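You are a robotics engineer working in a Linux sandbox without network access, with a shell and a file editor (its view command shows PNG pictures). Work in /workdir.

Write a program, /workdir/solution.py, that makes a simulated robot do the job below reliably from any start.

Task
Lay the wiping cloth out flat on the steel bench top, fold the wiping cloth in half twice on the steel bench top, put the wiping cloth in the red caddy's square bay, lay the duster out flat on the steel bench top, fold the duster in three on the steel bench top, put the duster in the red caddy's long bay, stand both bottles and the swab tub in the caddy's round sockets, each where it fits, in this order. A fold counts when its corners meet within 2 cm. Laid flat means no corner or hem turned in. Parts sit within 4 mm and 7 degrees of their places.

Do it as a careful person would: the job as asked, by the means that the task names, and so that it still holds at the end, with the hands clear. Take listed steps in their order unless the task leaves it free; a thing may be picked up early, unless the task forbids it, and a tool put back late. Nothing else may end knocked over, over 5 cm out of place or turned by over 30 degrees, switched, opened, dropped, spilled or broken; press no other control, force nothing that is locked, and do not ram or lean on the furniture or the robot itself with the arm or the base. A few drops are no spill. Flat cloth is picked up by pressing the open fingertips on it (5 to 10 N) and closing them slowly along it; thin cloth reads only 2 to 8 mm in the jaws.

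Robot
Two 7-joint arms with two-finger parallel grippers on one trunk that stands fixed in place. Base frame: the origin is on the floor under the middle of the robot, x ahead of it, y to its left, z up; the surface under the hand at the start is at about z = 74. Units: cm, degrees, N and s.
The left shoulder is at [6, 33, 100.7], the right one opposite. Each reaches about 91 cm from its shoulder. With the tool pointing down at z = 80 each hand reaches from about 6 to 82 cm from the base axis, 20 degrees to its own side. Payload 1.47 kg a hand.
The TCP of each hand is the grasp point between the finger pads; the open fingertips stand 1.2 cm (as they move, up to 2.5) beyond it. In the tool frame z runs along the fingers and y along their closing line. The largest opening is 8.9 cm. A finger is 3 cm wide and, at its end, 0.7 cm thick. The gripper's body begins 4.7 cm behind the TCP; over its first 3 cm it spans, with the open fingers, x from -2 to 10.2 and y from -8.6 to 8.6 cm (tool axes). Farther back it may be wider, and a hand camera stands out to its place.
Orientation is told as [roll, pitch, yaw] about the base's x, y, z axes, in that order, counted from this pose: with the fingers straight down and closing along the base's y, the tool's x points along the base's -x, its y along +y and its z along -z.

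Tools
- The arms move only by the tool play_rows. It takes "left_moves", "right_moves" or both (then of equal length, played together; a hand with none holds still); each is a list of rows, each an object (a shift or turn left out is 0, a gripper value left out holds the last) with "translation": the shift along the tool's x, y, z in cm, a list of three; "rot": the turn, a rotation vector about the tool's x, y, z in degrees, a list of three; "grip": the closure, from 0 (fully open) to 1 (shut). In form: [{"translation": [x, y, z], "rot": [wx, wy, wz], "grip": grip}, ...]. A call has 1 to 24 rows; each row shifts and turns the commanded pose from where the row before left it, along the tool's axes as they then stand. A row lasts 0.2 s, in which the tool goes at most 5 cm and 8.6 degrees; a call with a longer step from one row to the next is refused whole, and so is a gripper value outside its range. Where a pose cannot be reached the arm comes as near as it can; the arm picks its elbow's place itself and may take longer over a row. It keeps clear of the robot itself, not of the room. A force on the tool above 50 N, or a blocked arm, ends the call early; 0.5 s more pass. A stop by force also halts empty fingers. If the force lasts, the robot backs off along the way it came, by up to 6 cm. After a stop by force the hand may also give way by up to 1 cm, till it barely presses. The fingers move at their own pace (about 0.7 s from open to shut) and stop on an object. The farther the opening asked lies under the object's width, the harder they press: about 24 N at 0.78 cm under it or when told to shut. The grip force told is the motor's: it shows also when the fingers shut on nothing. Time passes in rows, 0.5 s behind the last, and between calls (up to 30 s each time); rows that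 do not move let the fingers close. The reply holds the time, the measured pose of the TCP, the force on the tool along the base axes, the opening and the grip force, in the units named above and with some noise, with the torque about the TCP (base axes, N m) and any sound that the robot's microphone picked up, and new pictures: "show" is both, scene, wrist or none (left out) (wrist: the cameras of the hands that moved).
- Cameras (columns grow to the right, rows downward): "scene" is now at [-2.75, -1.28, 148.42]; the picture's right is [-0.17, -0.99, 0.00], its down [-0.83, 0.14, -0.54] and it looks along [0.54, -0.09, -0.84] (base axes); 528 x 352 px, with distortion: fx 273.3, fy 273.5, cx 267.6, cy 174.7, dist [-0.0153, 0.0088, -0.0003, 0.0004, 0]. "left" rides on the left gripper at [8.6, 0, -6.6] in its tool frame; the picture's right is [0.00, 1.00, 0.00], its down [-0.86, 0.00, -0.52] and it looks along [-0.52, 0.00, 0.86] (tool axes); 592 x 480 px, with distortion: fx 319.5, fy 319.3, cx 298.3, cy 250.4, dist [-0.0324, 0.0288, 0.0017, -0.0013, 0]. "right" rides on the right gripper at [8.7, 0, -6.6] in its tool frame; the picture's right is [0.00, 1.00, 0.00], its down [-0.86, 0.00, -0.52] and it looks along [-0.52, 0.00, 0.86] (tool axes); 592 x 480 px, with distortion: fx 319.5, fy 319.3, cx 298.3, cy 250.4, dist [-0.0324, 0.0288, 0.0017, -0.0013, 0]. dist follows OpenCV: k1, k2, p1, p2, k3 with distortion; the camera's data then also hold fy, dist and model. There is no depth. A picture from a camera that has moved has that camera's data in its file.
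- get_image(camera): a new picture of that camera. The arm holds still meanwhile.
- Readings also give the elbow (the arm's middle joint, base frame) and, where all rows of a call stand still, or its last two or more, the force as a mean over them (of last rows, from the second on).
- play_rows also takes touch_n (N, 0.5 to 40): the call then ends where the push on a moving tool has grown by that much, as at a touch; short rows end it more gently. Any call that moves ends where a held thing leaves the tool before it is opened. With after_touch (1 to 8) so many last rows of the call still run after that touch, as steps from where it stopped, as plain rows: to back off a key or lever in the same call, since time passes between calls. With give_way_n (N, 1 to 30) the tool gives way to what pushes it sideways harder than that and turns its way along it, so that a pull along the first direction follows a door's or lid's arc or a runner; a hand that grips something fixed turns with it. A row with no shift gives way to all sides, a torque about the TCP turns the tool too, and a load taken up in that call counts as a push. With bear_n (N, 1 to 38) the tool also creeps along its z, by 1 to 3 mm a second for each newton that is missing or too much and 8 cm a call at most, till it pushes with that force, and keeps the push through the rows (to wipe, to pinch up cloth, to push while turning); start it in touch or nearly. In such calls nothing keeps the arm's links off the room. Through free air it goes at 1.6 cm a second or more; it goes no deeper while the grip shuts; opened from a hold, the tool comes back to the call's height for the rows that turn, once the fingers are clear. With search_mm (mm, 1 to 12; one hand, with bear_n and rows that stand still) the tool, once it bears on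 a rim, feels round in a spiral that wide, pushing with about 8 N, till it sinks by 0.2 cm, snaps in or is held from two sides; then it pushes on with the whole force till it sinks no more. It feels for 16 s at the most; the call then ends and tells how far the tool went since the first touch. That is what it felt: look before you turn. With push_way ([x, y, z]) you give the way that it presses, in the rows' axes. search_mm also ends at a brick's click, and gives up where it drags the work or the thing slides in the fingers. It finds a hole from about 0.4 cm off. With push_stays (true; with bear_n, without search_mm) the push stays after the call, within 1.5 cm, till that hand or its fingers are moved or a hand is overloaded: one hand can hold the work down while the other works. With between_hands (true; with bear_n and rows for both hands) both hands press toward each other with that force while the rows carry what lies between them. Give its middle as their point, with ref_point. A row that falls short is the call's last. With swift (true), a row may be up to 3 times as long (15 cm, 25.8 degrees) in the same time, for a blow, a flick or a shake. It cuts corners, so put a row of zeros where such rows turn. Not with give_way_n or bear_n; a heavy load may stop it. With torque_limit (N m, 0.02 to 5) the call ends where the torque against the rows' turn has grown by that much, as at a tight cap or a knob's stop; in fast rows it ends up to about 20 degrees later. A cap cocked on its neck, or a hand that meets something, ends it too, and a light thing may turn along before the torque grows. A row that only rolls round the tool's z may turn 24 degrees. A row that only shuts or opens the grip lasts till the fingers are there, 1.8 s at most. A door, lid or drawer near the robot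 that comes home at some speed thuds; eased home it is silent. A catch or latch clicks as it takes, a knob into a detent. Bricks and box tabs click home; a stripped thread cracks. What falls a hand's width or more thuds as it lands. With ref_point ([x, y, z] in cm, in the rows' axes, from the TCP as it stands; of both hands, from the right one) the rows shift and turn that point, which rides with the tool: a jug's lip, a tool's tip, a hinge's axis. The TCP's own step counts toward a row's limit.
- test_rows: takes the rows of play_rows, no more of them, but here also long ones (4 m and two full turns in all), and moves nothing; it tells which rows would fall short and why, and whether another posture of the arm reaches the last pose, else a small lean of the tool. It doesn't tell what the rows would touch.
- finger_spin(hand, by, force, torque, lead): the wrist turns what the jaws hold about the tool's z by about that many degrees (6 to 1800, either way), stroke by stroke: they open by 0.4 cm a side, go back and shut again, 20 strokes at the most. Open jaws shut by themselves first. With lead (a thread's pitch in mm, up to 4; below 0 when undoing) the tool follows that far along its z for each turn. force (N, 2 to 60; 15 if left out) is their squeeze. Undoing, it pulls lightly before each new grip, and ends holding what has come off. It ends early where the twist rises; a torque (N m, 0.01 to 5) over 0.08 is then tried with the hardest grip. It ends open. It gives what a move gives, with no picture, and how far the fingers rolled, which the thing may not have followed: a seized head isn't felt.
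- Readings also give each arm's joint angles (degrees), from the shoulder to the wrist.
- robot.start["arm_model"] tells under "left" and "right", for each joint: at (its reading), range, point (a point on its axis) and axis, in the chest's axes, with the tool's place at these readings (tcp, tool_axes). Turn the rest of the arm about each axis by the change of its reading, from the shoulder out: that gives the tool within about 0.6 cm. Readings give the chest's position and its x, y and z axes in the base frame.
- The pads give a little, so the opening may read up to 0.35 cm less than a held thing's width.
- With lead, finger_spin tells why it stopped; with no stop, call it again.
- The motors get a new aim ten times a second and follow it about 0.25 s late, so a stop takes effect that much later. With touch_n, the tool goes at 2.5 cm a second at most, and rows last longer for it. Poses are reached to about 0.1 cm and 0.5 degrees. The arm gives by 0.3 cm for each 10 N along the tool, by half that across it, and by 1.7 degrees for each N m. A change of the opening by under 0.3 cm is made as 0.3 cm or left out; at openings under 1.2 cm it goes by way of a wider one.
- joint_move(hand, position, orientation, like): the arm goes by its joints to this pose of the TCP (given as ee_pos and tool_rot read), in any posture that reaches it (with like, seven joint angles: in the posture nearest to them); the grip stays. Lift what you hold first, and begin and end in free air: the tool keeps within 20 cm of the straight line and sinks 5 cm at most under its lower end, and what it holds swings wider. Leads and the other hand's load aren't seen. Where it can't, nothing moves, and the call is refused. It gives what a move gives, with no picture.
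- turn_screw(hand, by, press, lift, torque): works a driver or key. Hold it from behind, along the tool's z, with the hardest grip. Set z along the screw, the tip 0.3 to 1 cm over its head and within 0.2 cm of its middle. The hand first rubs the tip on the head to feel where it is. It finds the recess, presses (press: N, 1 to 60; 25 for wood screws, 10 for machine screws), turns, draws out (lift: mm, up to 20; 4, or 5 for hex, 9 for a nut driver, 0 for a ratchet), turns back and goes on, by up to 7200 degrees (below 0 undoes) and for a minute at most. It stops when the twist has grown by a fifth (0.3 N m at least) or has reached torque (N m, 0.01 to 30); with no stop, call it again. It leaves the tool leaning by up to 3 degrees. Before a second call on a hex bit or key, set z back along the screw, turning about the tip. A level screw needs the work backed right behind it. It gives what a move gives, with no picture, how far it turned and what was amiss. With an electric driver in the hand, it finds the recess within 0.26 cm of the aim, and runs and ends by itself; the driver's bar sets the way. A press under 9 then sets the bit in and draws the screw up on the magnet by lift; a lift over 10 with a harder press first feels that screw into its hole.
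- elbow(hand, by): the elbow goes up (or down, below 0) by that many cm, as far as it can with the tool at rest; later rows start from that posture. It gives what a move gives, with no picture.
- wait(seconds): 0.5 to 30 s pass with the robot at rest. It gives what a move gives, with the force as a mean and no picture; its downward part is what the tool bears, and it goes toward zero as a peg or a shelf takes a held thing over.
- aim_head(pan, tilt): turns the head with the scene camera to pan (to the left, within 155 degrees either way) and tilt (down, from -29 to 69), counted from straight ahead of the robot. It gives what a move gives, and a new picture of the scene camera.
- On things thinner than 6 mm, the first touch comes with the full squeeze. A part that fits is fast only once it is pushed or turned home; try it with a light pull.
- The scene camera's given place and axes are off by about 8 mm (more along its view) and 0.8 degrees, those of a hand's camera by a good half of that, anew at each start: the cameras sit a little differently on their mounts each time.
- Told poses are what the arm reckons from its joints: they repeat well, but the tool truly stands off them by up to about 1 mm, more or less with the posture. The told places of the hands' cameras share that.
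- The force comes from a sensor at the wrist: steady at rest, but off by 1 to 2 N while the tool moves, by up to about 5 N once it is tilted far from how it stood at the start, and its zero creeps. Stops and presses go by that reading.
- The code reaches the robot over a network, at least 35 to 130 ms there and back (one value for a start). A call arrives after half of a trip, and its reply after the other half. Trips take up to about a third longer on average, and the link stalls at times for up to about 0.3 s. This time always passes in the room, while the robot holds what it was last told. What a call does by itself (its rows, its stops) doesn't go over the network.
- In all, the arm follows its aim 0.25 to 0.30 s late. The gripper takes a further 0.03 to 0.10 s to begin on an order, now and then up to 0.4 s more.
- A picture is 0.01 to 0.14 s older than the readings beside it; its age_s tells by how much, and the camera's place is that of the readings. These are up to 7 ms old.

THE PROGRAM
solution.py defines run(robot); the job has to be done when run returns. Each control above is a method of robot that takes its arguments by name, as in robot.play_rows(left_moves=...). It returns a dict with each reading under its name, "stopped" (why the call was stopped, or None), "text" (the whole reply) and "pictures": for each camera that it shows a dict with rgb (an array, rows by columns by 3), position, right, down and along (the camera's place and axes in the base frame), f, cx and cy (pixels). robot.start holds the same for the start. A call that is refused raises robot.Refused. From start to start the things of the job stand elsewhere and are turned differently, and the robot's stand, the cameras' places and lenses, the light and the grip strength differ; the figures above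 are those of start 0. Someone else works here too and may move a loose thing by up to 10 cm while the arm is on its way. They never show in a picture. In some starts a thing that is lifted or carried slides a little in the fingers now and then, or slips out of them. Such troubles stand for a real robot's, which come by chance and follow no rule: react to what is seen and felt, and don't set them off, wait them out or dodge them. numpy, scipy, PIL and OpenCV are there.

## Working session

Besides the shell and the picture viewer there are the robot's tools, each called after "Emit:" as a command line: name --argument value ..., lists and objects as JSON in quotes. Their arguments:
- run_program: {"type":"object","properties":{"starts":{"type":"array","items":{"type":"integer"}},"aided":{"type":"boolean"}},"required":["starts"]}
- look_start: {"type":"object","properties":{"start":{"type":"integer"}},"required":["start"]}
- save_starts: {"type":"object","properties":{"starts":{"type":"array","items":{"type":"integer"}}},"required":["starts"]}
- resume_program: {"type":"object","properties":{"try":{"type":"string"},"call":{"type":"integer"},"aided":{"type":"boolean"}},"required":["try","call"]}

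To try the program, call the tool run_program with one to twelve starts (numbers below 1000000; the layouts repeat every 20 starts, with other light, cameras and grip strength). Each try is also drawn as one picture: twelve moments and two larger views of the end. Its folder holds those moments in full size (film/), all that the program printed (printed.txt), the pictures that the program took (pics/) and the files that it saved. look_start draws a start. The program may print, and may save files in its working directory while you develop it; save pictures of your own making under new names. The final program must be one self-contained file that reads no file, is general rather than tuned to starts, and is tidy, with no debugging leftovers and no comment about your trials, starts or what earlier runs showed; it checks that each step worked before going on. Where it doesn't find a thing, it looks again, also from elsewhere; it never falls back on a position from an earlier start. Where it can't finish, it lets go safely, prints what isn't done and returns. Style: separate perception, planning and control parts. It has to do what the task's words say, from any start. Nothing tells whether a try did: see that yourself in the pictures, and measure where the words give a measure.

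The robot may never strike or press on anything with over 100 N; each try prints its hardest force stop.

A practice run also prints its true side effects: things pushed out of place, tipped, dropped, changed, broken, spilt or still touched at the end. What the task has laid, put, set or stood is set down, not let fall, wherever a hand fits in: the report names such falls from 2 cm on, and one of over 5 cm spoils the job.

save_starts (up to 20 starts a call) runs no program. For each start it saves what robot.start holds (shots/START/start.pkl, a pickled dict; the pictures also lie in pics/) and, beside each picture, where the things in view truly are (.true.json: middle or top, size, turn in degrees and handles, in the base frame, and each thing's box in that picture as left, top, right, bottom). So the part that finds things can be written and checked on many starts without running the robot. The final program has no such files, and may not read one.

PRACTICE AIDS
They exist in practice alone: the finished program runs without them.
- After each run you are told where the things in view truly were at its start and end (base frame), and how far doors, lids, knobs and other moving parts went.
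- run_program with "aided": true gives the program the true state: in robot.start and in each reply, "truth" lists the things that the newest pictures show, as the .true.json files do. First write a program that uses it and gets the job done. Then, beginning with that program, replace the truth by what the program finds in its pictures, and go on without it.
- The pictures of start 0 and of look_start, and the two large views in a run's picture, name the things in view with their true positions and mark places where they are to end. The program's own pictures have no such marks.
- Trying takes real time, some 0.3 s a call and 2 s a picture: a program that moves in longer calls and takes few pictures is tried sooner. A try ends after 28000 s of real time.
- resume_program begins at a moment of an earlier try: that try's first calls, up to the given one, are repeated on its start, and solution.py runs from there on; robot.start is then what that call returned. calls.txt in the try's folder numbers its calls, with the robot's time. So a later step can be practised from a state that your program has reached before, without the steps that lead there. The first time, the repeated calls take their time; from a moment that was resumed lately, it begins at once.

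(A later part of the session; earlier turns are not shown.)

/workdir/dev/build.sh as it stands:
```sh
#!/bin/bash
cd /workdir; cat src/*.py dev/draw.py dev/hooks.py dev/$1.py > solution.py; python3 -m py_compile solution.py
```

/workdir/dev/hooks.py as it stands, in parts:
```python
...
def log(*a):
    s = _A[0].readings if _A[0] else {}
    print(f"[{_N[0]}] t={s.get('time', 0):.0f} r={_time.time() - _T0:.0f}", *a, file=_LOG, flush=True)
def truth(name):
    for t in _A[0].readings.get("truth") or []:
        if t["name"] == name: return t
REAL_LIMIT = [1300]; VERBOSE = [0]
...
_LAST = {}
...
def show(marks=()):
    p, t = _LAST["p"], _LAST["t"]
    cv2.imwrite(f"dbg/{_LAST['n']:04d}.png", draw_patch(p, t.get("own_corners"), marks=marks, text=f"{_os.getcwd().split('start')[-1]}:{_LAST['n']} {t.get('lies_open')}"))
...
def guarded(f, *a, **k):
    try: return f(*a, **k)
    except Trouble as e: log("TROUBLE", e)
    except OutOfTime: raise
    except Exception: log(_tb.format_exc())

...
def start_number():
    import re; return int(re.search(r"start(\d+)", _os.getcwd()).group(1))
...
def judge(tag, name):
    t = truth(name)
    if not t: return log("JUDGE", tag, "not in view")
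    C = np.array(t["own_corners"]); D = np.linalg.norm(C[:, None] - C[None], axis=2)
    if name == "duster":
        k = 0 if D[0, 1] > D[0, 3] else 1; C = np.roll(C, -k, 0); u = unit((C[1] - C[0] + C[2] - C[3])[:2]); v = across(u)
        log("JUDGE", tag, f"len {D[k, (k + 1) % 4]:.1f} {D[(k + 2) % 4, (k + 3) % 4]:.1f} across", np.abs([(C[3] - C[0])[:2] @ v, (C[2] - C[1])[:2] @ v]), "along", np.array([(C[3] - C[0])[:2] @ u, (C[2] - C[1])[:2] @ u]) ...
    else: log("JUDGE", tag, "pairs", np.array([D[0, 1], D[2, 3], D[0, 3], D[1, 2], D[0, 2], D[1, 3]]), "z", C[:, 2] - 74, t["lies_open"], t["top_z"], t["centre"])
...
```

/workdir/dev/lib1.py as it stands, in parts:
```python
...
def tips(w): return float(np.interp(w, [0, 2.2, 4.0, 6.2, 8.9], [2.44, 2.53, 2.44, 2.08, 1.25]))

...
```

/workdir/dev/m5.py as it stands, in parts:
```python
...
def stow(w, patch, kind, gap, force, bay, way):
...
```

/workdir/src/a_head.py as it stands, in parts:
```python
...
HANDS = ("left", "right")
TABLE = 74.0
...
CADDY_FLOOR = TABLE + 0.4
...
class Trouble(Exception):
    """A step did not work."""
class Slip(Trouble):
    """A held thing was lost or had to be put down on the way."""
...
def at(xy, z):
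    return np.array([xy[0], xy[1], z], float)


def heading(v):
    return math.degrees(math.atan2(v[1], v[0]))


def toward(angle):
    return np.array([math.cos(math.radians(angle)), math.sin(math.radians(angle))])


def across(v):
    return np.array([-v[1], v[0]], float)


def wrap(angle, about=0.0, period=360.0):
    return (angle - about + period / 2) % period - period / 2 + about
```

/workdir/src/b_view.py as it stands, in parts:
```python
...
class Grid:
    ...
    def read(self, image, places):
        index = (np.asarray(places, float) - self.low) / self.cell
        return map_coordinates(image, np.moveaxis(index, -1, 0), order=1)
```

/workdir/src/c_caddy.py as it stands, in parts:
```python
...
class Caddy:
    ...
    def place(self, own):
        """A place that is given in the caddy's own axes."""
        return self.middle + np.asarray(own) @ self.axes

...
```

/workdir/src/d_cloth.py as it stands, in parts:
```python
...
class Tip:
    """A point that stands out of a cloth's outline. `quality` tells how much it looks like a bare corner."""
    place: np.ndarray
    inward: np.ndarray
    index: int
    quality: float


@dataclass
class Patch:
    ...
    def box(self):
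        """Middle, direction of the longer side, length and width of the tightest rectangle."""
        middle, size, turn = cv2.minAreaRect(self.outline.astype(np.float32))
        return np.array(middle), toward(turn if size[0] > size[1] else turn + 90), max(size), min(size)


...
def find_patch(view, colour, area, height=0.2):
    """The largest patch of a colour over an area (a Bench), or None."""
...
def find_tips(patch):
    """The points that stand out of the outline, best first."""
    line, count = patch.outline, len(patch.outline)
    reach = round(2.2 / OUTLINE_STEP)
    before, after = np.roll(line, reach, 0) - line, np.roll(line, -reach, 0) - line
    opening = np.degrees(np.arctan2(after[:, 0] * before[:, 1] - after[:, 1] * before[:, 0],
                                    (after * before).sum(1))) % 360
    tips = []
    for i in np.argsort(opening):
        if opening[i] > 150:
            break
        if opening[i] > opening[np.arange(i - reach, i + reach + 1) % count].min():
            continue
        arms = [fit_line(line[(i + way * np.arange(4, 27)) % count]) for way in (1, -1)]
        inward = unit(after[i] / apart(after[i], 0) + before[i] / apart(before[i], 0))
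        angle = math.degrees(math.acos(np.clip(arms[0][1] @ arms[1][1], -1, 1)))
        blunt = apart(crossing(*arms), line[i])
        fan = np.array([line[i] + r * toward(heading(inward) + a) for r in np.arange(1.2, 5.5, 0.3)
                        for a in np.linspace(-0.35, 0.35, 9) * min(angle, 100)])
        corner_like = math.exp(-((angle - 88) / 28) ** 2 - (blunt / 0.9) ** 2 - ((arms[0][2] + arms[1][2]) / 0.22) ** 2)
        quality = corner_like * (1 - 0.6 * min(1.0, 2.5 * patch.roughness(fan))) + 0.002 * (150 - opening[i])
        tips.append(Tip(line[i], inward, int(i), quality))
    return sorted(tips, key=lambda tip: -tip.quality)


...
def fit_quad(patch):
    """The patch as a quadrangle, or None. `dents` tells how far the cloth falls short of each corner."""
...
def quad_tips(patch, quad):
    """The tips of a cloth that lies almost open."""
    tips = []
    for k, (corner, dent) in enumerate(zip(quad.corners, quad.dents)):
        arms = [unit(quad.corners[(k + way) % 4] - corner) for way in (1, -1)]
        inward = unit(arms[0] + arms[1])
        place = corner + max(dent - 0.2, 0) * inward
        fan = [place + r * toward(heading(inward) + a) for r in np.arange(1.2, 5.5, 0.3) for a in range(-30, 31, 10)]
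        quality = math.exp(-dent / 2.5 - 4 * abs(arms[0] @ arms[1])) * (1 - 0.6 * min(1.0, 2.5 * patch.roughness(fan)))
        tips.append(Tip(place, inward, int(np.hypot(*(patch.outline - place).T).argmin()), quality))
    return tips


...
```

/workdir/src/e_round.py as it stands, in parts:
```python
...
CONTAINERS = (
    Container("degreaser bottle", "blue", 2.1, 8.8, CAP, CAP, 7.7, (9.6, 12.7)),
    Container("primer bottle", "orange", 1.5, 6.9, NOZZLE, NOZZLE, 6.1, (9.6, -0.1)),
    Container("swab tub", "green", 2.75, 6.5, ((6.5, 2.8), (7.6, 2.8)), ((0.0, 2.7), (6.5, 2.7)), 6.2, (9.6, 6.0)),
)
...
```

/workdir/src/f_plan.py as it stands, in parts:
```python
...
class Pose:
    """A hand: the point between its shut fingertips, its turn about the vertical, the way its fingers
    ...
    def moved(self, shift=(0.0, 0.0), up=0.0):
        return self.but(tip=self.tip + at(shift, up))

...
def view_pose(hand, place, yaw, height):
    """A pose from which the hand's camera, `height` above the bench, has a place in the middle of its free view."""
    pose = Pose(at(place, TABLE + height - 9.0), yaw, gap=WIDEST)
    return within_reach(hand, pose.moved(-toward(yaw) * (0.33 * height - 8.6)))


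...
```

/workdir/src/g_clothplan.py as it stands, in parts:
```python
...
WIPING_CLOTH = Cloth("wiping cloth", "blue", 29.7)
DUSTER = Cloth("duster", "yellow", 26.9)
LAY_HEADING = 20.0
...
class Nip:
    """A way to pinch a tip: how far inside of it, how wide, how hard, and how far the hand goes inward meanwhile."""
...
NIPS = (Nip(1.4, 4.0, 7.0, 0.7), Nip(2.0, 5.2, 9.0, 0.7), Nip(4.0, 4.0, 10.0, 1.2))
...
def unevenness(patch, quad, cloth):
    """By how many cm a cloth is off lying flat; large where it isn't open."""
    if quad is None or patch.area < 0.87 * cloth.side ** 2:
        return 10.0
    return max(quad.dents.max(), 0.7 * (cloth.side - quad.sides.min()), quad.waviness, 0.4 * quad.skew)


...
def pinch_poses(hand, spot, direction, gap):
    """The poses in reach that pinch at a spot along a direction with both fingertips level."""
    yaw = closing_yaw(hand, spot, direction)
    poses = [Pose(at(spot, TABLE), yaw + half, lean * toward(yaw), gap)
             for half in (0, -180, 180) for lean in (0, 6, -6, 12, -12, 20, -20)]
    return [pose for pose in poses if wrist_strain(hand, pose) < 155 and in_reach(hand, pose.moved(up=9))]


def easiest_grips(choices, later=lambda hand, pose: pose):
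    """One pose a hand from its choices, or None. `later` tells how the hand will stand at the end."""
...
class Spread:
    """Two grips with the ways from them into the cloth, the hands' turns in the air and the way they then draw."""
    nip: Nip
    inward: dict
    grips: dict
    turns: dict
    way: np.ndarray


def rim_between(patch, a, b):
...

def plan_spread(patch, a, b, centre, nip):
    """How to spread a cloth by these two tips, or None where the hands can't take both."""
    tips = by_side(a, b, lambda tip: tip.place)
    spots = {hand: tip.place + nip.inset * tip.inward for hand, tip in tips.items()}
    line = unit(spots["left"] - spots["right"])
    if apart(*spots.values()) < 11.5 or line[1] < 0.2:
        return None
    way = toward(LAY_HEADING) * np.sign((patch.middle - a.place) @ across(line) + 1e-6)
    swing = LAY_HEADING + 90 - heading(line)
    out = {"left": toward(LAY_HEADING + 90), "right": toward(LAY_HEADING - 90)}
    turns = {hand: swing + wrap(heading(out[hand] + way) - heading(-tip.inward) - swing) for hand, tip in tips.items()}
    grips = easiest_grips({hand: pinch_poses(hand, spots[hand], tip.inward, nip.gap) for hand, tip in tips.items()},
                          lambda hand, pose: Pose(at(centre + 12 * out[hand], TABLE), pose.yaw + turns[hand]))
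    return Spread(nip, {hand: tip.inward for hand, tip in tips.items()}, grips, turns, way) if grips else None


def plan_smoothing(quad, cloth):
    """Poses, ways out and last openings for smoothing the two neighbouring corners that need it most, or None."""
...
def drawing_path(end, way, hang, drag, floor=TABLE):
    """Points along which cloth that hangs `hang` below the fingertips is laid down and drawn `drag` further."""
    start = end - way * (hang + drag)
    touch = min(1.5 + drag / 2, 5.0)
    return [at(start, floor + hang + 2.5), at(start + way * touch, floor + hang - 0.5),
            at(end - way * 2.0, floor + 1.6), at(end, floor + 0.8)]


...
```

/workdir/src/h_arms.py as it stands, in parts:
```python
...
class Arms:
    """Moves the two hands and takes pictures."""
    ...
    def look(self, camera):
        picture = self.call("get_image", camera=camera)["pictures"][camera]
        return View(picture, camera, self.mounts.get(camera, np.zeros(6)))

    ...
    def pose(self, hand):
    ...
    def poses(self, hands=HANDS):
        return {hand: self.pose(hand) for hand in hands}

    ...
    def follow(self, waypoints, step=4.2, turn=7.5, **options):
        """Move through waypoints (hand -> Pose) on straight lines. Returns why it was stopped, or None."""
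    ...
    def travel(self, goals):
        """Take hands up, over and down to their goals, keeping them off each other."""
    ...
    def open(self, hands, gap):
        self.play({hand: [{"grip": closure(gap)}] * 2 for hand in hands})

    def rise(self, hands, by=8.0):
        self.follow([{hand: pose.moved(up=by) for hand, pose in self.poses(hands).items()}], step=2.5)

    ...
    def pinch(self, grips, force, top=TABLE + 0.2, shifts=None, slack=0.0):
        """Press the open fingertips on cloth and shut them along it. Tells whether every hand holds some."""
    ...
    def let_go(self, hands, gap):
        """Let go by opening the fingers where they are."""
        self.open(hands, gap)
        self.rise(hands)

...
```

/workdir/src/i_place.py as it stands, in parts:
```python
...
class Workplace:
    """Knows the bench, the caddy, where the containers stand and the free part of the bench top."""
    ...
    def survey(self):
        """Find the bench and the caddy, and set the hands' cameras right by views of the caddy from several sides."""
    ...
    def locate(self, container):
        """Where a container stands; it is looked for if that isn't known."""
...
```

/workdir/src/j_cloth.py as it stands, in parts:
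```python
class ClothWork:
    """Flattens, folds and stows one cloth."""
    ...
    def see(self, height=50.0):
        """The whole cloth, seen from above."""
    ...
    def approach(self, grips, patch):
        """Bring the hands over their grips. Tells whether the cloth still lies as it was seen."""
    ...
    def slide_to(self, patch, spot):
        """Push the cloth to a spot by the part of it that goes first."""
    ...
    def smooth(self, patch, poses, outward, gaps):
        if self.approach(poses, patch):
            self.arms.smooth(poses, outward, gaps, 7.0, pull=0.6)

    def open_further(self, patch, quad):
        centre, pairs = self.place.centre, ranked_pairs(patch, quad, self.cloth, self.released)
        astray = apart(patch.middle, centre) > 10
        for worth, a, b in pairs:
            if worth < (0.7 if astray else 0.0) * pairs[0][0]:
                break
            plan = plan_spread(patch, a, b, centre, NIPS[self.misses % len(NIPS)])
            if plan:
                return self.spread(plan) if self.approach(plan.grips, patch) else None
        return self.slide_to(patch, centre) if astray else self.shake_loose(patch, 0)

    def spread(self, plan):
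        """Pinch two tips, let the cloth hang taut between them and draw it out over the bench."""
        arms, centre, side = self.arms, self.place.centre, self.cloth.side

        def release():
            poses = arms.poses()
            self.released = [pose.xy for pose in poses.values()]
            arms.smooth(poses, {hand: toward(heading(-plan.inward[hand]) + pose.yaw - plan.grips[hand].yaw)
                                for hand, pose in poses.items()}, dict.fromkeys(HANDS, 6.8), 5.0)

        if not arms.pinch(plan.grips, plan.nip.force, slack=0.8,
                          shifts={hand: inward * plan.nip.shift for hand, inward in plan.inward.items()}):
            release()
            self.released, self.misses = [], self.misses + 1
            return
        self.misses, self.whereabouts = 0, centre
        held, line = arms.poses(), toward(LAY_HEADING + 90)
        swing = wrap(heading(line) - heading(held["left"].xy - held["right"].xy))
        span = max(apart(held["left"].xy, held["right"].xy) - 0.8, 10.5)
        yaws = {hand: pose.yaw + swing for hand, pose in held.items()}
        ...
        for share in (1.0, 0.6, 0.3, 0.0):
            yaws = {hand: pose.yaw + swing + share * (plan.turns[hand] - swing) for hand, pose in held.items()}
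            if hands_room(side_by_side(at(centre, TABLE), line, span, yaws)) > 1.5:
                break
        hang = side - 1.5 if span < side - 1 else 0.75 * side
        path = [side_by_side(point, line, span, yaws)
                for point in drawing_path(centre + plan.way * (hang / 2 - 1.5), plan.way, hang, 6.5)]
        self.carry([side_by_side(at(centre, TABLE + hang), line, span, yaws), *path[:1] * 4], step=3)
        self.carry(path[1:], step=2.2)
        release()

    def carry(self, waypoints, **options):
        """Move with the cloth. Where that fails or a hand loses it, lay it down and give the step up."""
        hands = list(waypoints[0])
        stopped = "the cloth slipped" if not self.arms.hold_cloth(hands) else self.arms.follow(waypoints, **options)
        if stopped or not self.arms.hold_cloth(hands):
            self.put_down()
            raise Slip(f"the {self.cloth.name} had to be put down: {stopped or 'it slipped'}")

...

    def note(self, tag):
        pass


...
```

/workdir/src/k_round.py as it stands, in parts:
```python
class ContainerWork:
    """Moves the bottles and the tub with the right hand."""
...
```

View /workdir/pics/m.png

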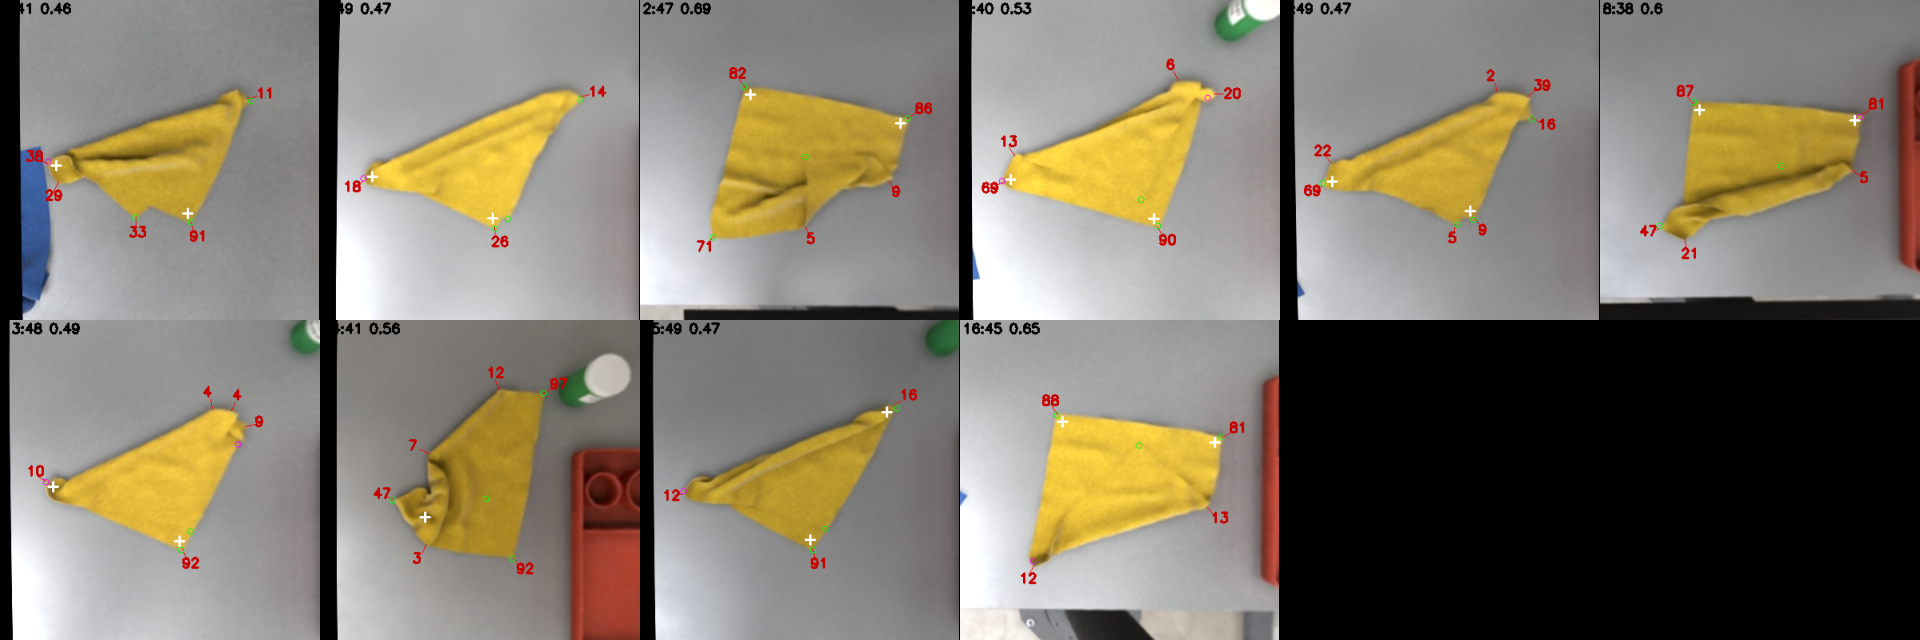

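```bash
cd /workdir; cat dev/m4.py | head -60; grep -n "halve" dev/m*.py | cut -c1-200; cat runs/027_start7/log.txt | cut -c1-220
```

```text
REAL_LIMIT[0] = 800
STARTS = [0, 1, 2, 3, 4, 6, 7, 8, 13, 14, 15, 16]
GRIPS = dict(E=(3.7, 3.6, 0, 1.0, 10), D=(3.0, 3.2, 0, 0.6, 10), C=(1.4, 4, 0, 0.7, 7))
def setv(g):
    global CORNER_INSET, CORNER_GAP, CORNER_SLANT, CORNER_SHIFT, CORNER_FORCE
    CORNER_INSET, CORNER_GAP, CORNER_SLANT, CORNER_SHIFT, CORNER_FORCE = GRIPS[g]; log("VARIANT", g)
TILT = [0.0]
def stretch(arms, poses, outs, g0, g1, force, tilt):
    arms._onto_cloth({h: p.but(lean=p.lean + tilt * outs[h]) for h, p in poses.items()}, 0.1)
    rows = {}
    for h in poses:
        step = (arms.pose(h).axes.T @ at(outs[h] * (g1 - g0) / 2 / 9, 0)).tolist()
        rows[h] = [{}] * 3 + [{"grip": closure(g), "translation": step} for g in np.linspace(g0, g1, 10)[1:]] + [{}] * 2
    arms.play(rows, bear_n=force)
    state("stretched", list(poses))
def release_corners(self, plan, yaws, held):
    arms = self.arms; now = arms.poses()
    outs = {h: toward(heading(-plan.inward[h]) + now[h].yaw - held[h].yaw) for h in HANDS}
    snap("a"); stretch(arms, now, outs, 0, 6.8, 5.0, TILT[0]); snap("b"); arms.rise(HANDS)
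ClothWork.release_corners = release_corners
def iron(w, patch, quad, kind):
    arms = w.arms
    order = sorted(range(4), key=lambda k: (quad.corners[k] - quad.middle) @ toward(LAY_HEADING))
    for pair in (order[:2], order[2:]):
        ks = dict(zip(HANDS, sorted(pair, key=lambda k: -quad.corners[k][1])))
        outs = {h: unit(quad.corners[k] - quad.middle) for h, k in ks.items()}
        inset = 4.4 if kind == "pat" else 6.0
        grips = easiest_grips({h: pinch_poses(h, quad.corners[k] - inset * outs[h], outs[h], 1.0) for h, k in ks.items()})
        if not grips: log("no grips"); continue
        arms.travel({h: p.raised_to(TABLE + 5) for h, p in grips.items()})
        if kind == "pat":
            for d in (0, 1.4, 2.8):
                ps = {h: p.moved(d * outs[h]) for h, p in grips.items()}
                arms.move({h: p.raised_to(TABLE + 2.5) for h, p in ps.items()}); arms._onto_cloth(ps, 0.1)
                arms.play({h: [{}] * 3 for h in HANDS}, bear_n=6); arms.rise(HANDS, 2.5)
        else:
            stretch(arms, grips, outs, 1.0, 7.2, *kind); arms.rise(HANDS, 5)
def main(robot):
    arms, place = resumed(robot, "023")
    n = STARTS.index(start_number()); setv("CDE"[n % 3]); TILT[0] = [0, 1.2][n // 3 % 2]; kind = ["pat", (7, 1.2), (4, 0), (8, 2.5)][n // 3]
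    log("TILT", TILT, "IRON", kind)
    d = ClothWork(arms, place, DUSTER); w = ClothWork(arms, place, WIPING_CLOTH)
    d.slide_to(d.see(42), np.array([place.bench.near + 36, place.bench.left - 14]))
    passes = 0
    for i in range(4):
        patch = w.see(); quad = fit_quad(patch)
        if passes >= 2: break
        if patch.area > .8 * w.cloth.side ** 2: passes = max(passes, 1) + 1
        guarded(w.open_further, patch, quad)
    else: patch = w.see(); quad = fit_quad(patch)
    if quad: iron(w, patch, quad, kind); w.see()
dev/m3.py:51:        w.halve(patch, quad, LAY_HEADING, 1, 2.5, 4.5, 7, 1)
dev/m3.py:54:        w.halve(patch, quad, LAY_HEADING + 90, 1, 2.5, gap, force, 2)
[6] t=13 r=21 SEE blue area 0.36 open 0.37 top 78.8  
[6] t=13 r=21 > slide_to
[17] t=32 r=77 SEE yellow area 0.22 open 0.23 top 80.5  
[17] t=32 r=77 > slide_to
[27] t=53 r=128 SEE yellow area 0.38 open 0.4 top 78.7  
[34] t=65 r=160 pinched (7.0,) [0.2, 0.27]
[39] t=77 r=208 taut 32.3 0.2 0.24
[49] t=99 r=277 SEE yellow area 0.45 open 0.47 top 76.0  
[56] t=112 r=311 pinched (7.0,) [0.2, 0.24]
[60] t=119 r=342 taut 21.8 0.2 0.24
[68] t=135 r=396 SEE yellow area 0.95 open 0.96 top 75.0 sides [26.8 25.9 26.  26.7] dents [0.8 0.9 0.4 0.6] wav 0.2 skew 1.8 short [1.1 0.7 0.3 1.6]
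[68] t=135 r=396 > smooth
[79] t=158 r=435 SEE yellow area 0.95 open 0.97 top 75.0 sides [26.9 25.8 26.  26.5] dents [0.2 0.  0.4 0.6] wav 0.2 skew 1.7 short [0.1 0.6 0.3 0.7]
[79] t=158 r=435 LIFT 0.6
[85] t=171 r=468 pinched (7,) [0.24, 0.24]
[94] t=190 r=523 SEE yellow area 0.35 open 0.35 top 76.3 sides [27.7  9.5 27.1  8.9] dents [0.5 0.2 0.  0. ] wav 0.4 skew 0.1 
[94] t=190 r=523 JUDGE folded len 25.3 26.2 across [8.2 9.5] along [0.6 1.4] z [0.6 1.  0.1 0.8] 0.35 76.3 [46.1, -0.3, 74.5]
[94] t=190 r=523 err 0.9522423914473591
[94] t=190 r=523 STOW lip 7.5 22 27.372987224073974
[102] t=205 r=581 pinched (22,) [0.54]
[104] t=210 r=613 JUDGE lifted len 22.1 21.4 across [1.7 7.3] along [4.6 5.2] z [30.3  8.5  7.8 28.9] 0.06 106.0 [50.5, 0.4, 94.4]
[113] t=230 r=707 JUDGE stowed len 25.1 23.6 across [6.5 8.2] along [ 0.7 -0.6] z [3.1 1.  0.5 0.7] 0.33 77.3 [40.3, -44.8, 75.0]
[113] t=230 r=707 bay [ 40.5 -44.1]
[113] t=230 r=707 DONE
```

```bash
cd /workdir; python3 - <<'E'
s=open('src/d_cloth.py').read()
s=s.replace('''    index: int
    quality: float
''','''    index: int
    angle: float
    quality: float
''').replace("Tip(line[i], inward, int(i), quality)","Tip(line[i], inward, int(i), angle, quality)").replace(".argmin()), quality))",".argmin()), 90.0, quality))")
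open('src/d_cloth.py','w').write(s)

s=open('src/g_clothplan.py').read()
s=s.replace('''    nip: Nip
    inward: dict''','''    nips: dict
    inward: dict''')
s=s.replace("def plan_spread(patch, a, b, centre, nip):","def plan_spread(patch, a, b, centre, nip_for, flip=False):")
s=s.replace('''    spots = {hand: tip.place + nip.inset * tip.inward for hand, tip in tips.items()}''','''    nips = {hand: nip_for(tip) for hand, tip in tips.items()}
    spots = {hand: tip.place + nips[hand].inset * tip.inward for hand, tip in tips.items()}''')
s=s.replace('''    turns = {hand: swing + wrap(heading(out[hand] + way) - heading(-tip.inward) - swing) for hand, tip in tips.items()}
''','''    turns = {hand: swing + wrap(heading(out[hand] * (-0.4 if flip else 1) + way) - heading(-tip.inward) - swing) for hand, tip in tips.items()}
    way = -way if flip else way
''')
s=s.replace("tip.inward, nip.gap) for hand","tip.inward, nips[hand].gap) for hand").replace("return Spread(nip, {","return Spread(nips, {").replace("grips, turns, way) if grips","grips, turns, way, flip) if grips")
s=s.replace('''    turns: dict
    way: np.ndarray
''','''    turns: dict
    way: np.ndarray
    flip: bool
''')
open('src/g_clothplan.py','w').write(s)

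s=open('src/j_cloth.py').read()
s=s.replace("plan = plan_spread(patch, a, b, centre, NIPS[self.misses % len(NIPS)])","plan = plan_spread(patch, a, b, centre, lambda tip: self.nip_for(patch, tip), self.flip and patch.area > 0.42 * self.cloth.side ** 2)")
s=s.replace('''    def spread(self, plan):''','''    def nip_for(self, patch, tip):
        if self.soft and self.misses == 0 and tip.angle > 65 and patch.area > 0.42 * self.cloth.side ** 2:
            return self.soft
        return NIPS[self.misses % len(NIPS)]

    def spread(self, plan):''')
s=s.replace("if not arms.pinch(plan.grips, plan.nip.force, slack=0.8,","if not arms.pinch(plan.grips, max(nip.force for nip in plan.nips.values()), slack=0.8,").replace("inward * plan.nip.shift for","inward * plan.nips[hand].shift for")
s=s.replace('''        self.carry(path[1:], step=2.2)
        release()
''','''        self.carry(path[1:], step=2.2)
        if plan.flip:
            self.released = [pose.xy for pose in arms.poses().values()]
            arms.open(HANDS, 3.0)
            arms.follow([{hand: pose.moved(plan.way * 4.5, up=-0.2) for hand, pose in arms.poses().items()}], step=1.0)
            arms.rise(HANDS)
        else:
            release()
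''')
s=s.replace('''    def note(self, tag):''','''    def stow(self, patch, bay, gap, force, inset):
        """Take the folded cloth by its near edge, let it hang and lay it into a bay."""
        arms, way = self.arms, toward(self.place.caddy.turn + 180)
        middle, along, length, width = patch.box()
        sides = [along, -along] + [across(along), -across(along)] * (length < 1.5 * width)
        out = max(sides, key=lambda side: side @ toward(LAY_HEADING + 180))
        length = float(np.ptp(patch.outline @ out))
        turn = wrap(heading(way) - heading(out))
        grips = easiest_grips({"right": pinch_poses("right", middle + out * (length / 2 - inset), out, gap)},
                              lambda hand, pose: Pose(at(bay, TABLE), pose.yaw + turn))
        if grips is None:
            raise Trouble(f"the folded {self.cloth.name} is out of reach")
        if not self.approach(grips, patch):
            raise Slip(f"the {self.cloth.name} was moved")
        arms.pinch(grips, force, TABLE + 0.8)
        held, hang = arms.pose("right"), length - inset - gap / 2
        path = drawing_path(bay + way * (hang - length / 2 + 0.8), way, hang, 1.0, CADDY_FLOOR + 0.3)
        self.carry([{"right": held.moved(-out * hang * 0.3, up=hang * 0.6)},
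                    {"right": held.moved(-out * hang * 0.7, up=hang + 6)}], step=1.5)
        self.note("lifted")
        self.carry([{"right": Pose(path[0] + [0, 0, 3], held.yaw + turn)}], step=2.2, turn=5)
        self.carry([{"right": Pose(point, held.yaw + turn)} for point in path[:1] * 4 + path[1:]], step=1.2)
        arms.let_go(["right"], 3.2)

    def note(self, tag):''')
open('src/j_cloth.py','w').write(s)
E
cat >> dev/hooks.py <<'E'
def look_bay(w, bay):
    arms = w.arms; arms.travel({"right": view_pose("right", bay, 180, 40)})
    v = arms.look("right"); _LAST.update(p=find_patch(v, w.cloth.colour, w.place.bench, .8), t=truth(w.cloth.name), n=_N[0]); show()
    _pickle.dump(dict(pic=arms.last_picture, cam="right", mount=arms.mounts.get("right"), truth=_LAST["t"], colour=w.cloth.colour, bench=vars(w.place.bench)), open(f"dbg/{_N[0]:04d}.pkl", "wb"))
    judge("stowed", w.cloth.name); log("bay", bay)
_spread = ClothWork.spread
def _spread2(self, plan):
    log("> spread", [n.inset for n in plan.nips.values()], "flip" * plan.flip); return _spread(self, plan)
ClothWork.spread = _spread2
E
cat > dev/n2.py <<'E'
REAL_LIMIT[0] = 1400
STARTS = [0, 1, 2, 3, 5, 6, 8, 9, 12, 15, 17, 18]
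def main(robot):
    np.set_printoptions(precision=2)
    n = STARTS.index(start_number() % 20)
    arms = Arms(robot); _A[0] = arms; place = Workplace(arms); place.survey()
    work = ContainerWork(arms, place)
    for c in CONTAINERS: place.locate(c)
    for c in CONTAINERS: guarded(work.seat, c)
    log("SEATED", [c.name[:3] for c in work.seated]); np.set_printoptions(precision=1)
    d = ClothWork(arms, place, DUSTER); w = ClothWork(arms, place, WIPING_CLOTH)
    w.slide_to(w.see(42), np.array([place.bench.near + 16, place.bench.left - 13]))
    d.soft, d.flip = [(Nip(3.9, 3.9, 7, 1.2), False), (Nip(3.3, 3.4, 7, 0.8), False), (None, True)][n % 3]; log("VARIANT", d.soft, d.flip)
    ironed = 0
    for attempt in range(9):
        patch = d.see(); quad = fit_quad(patch); off = unevenness(patch, quad, d.cloth)
        if off < 0.7 or ironed >= 3: break
        plan = off < 4.5 and quad.sides.min() > d.cloth.side - 3.2 and plan_smoothing(quad, d.cloth)
        if plan: d.smooth(patch, *plan); ironed += 1
        else: guarded(d.open_further, patch, quad)
    log("DONE")
E
dev/build.sh n2
```

```text
(no output)
```

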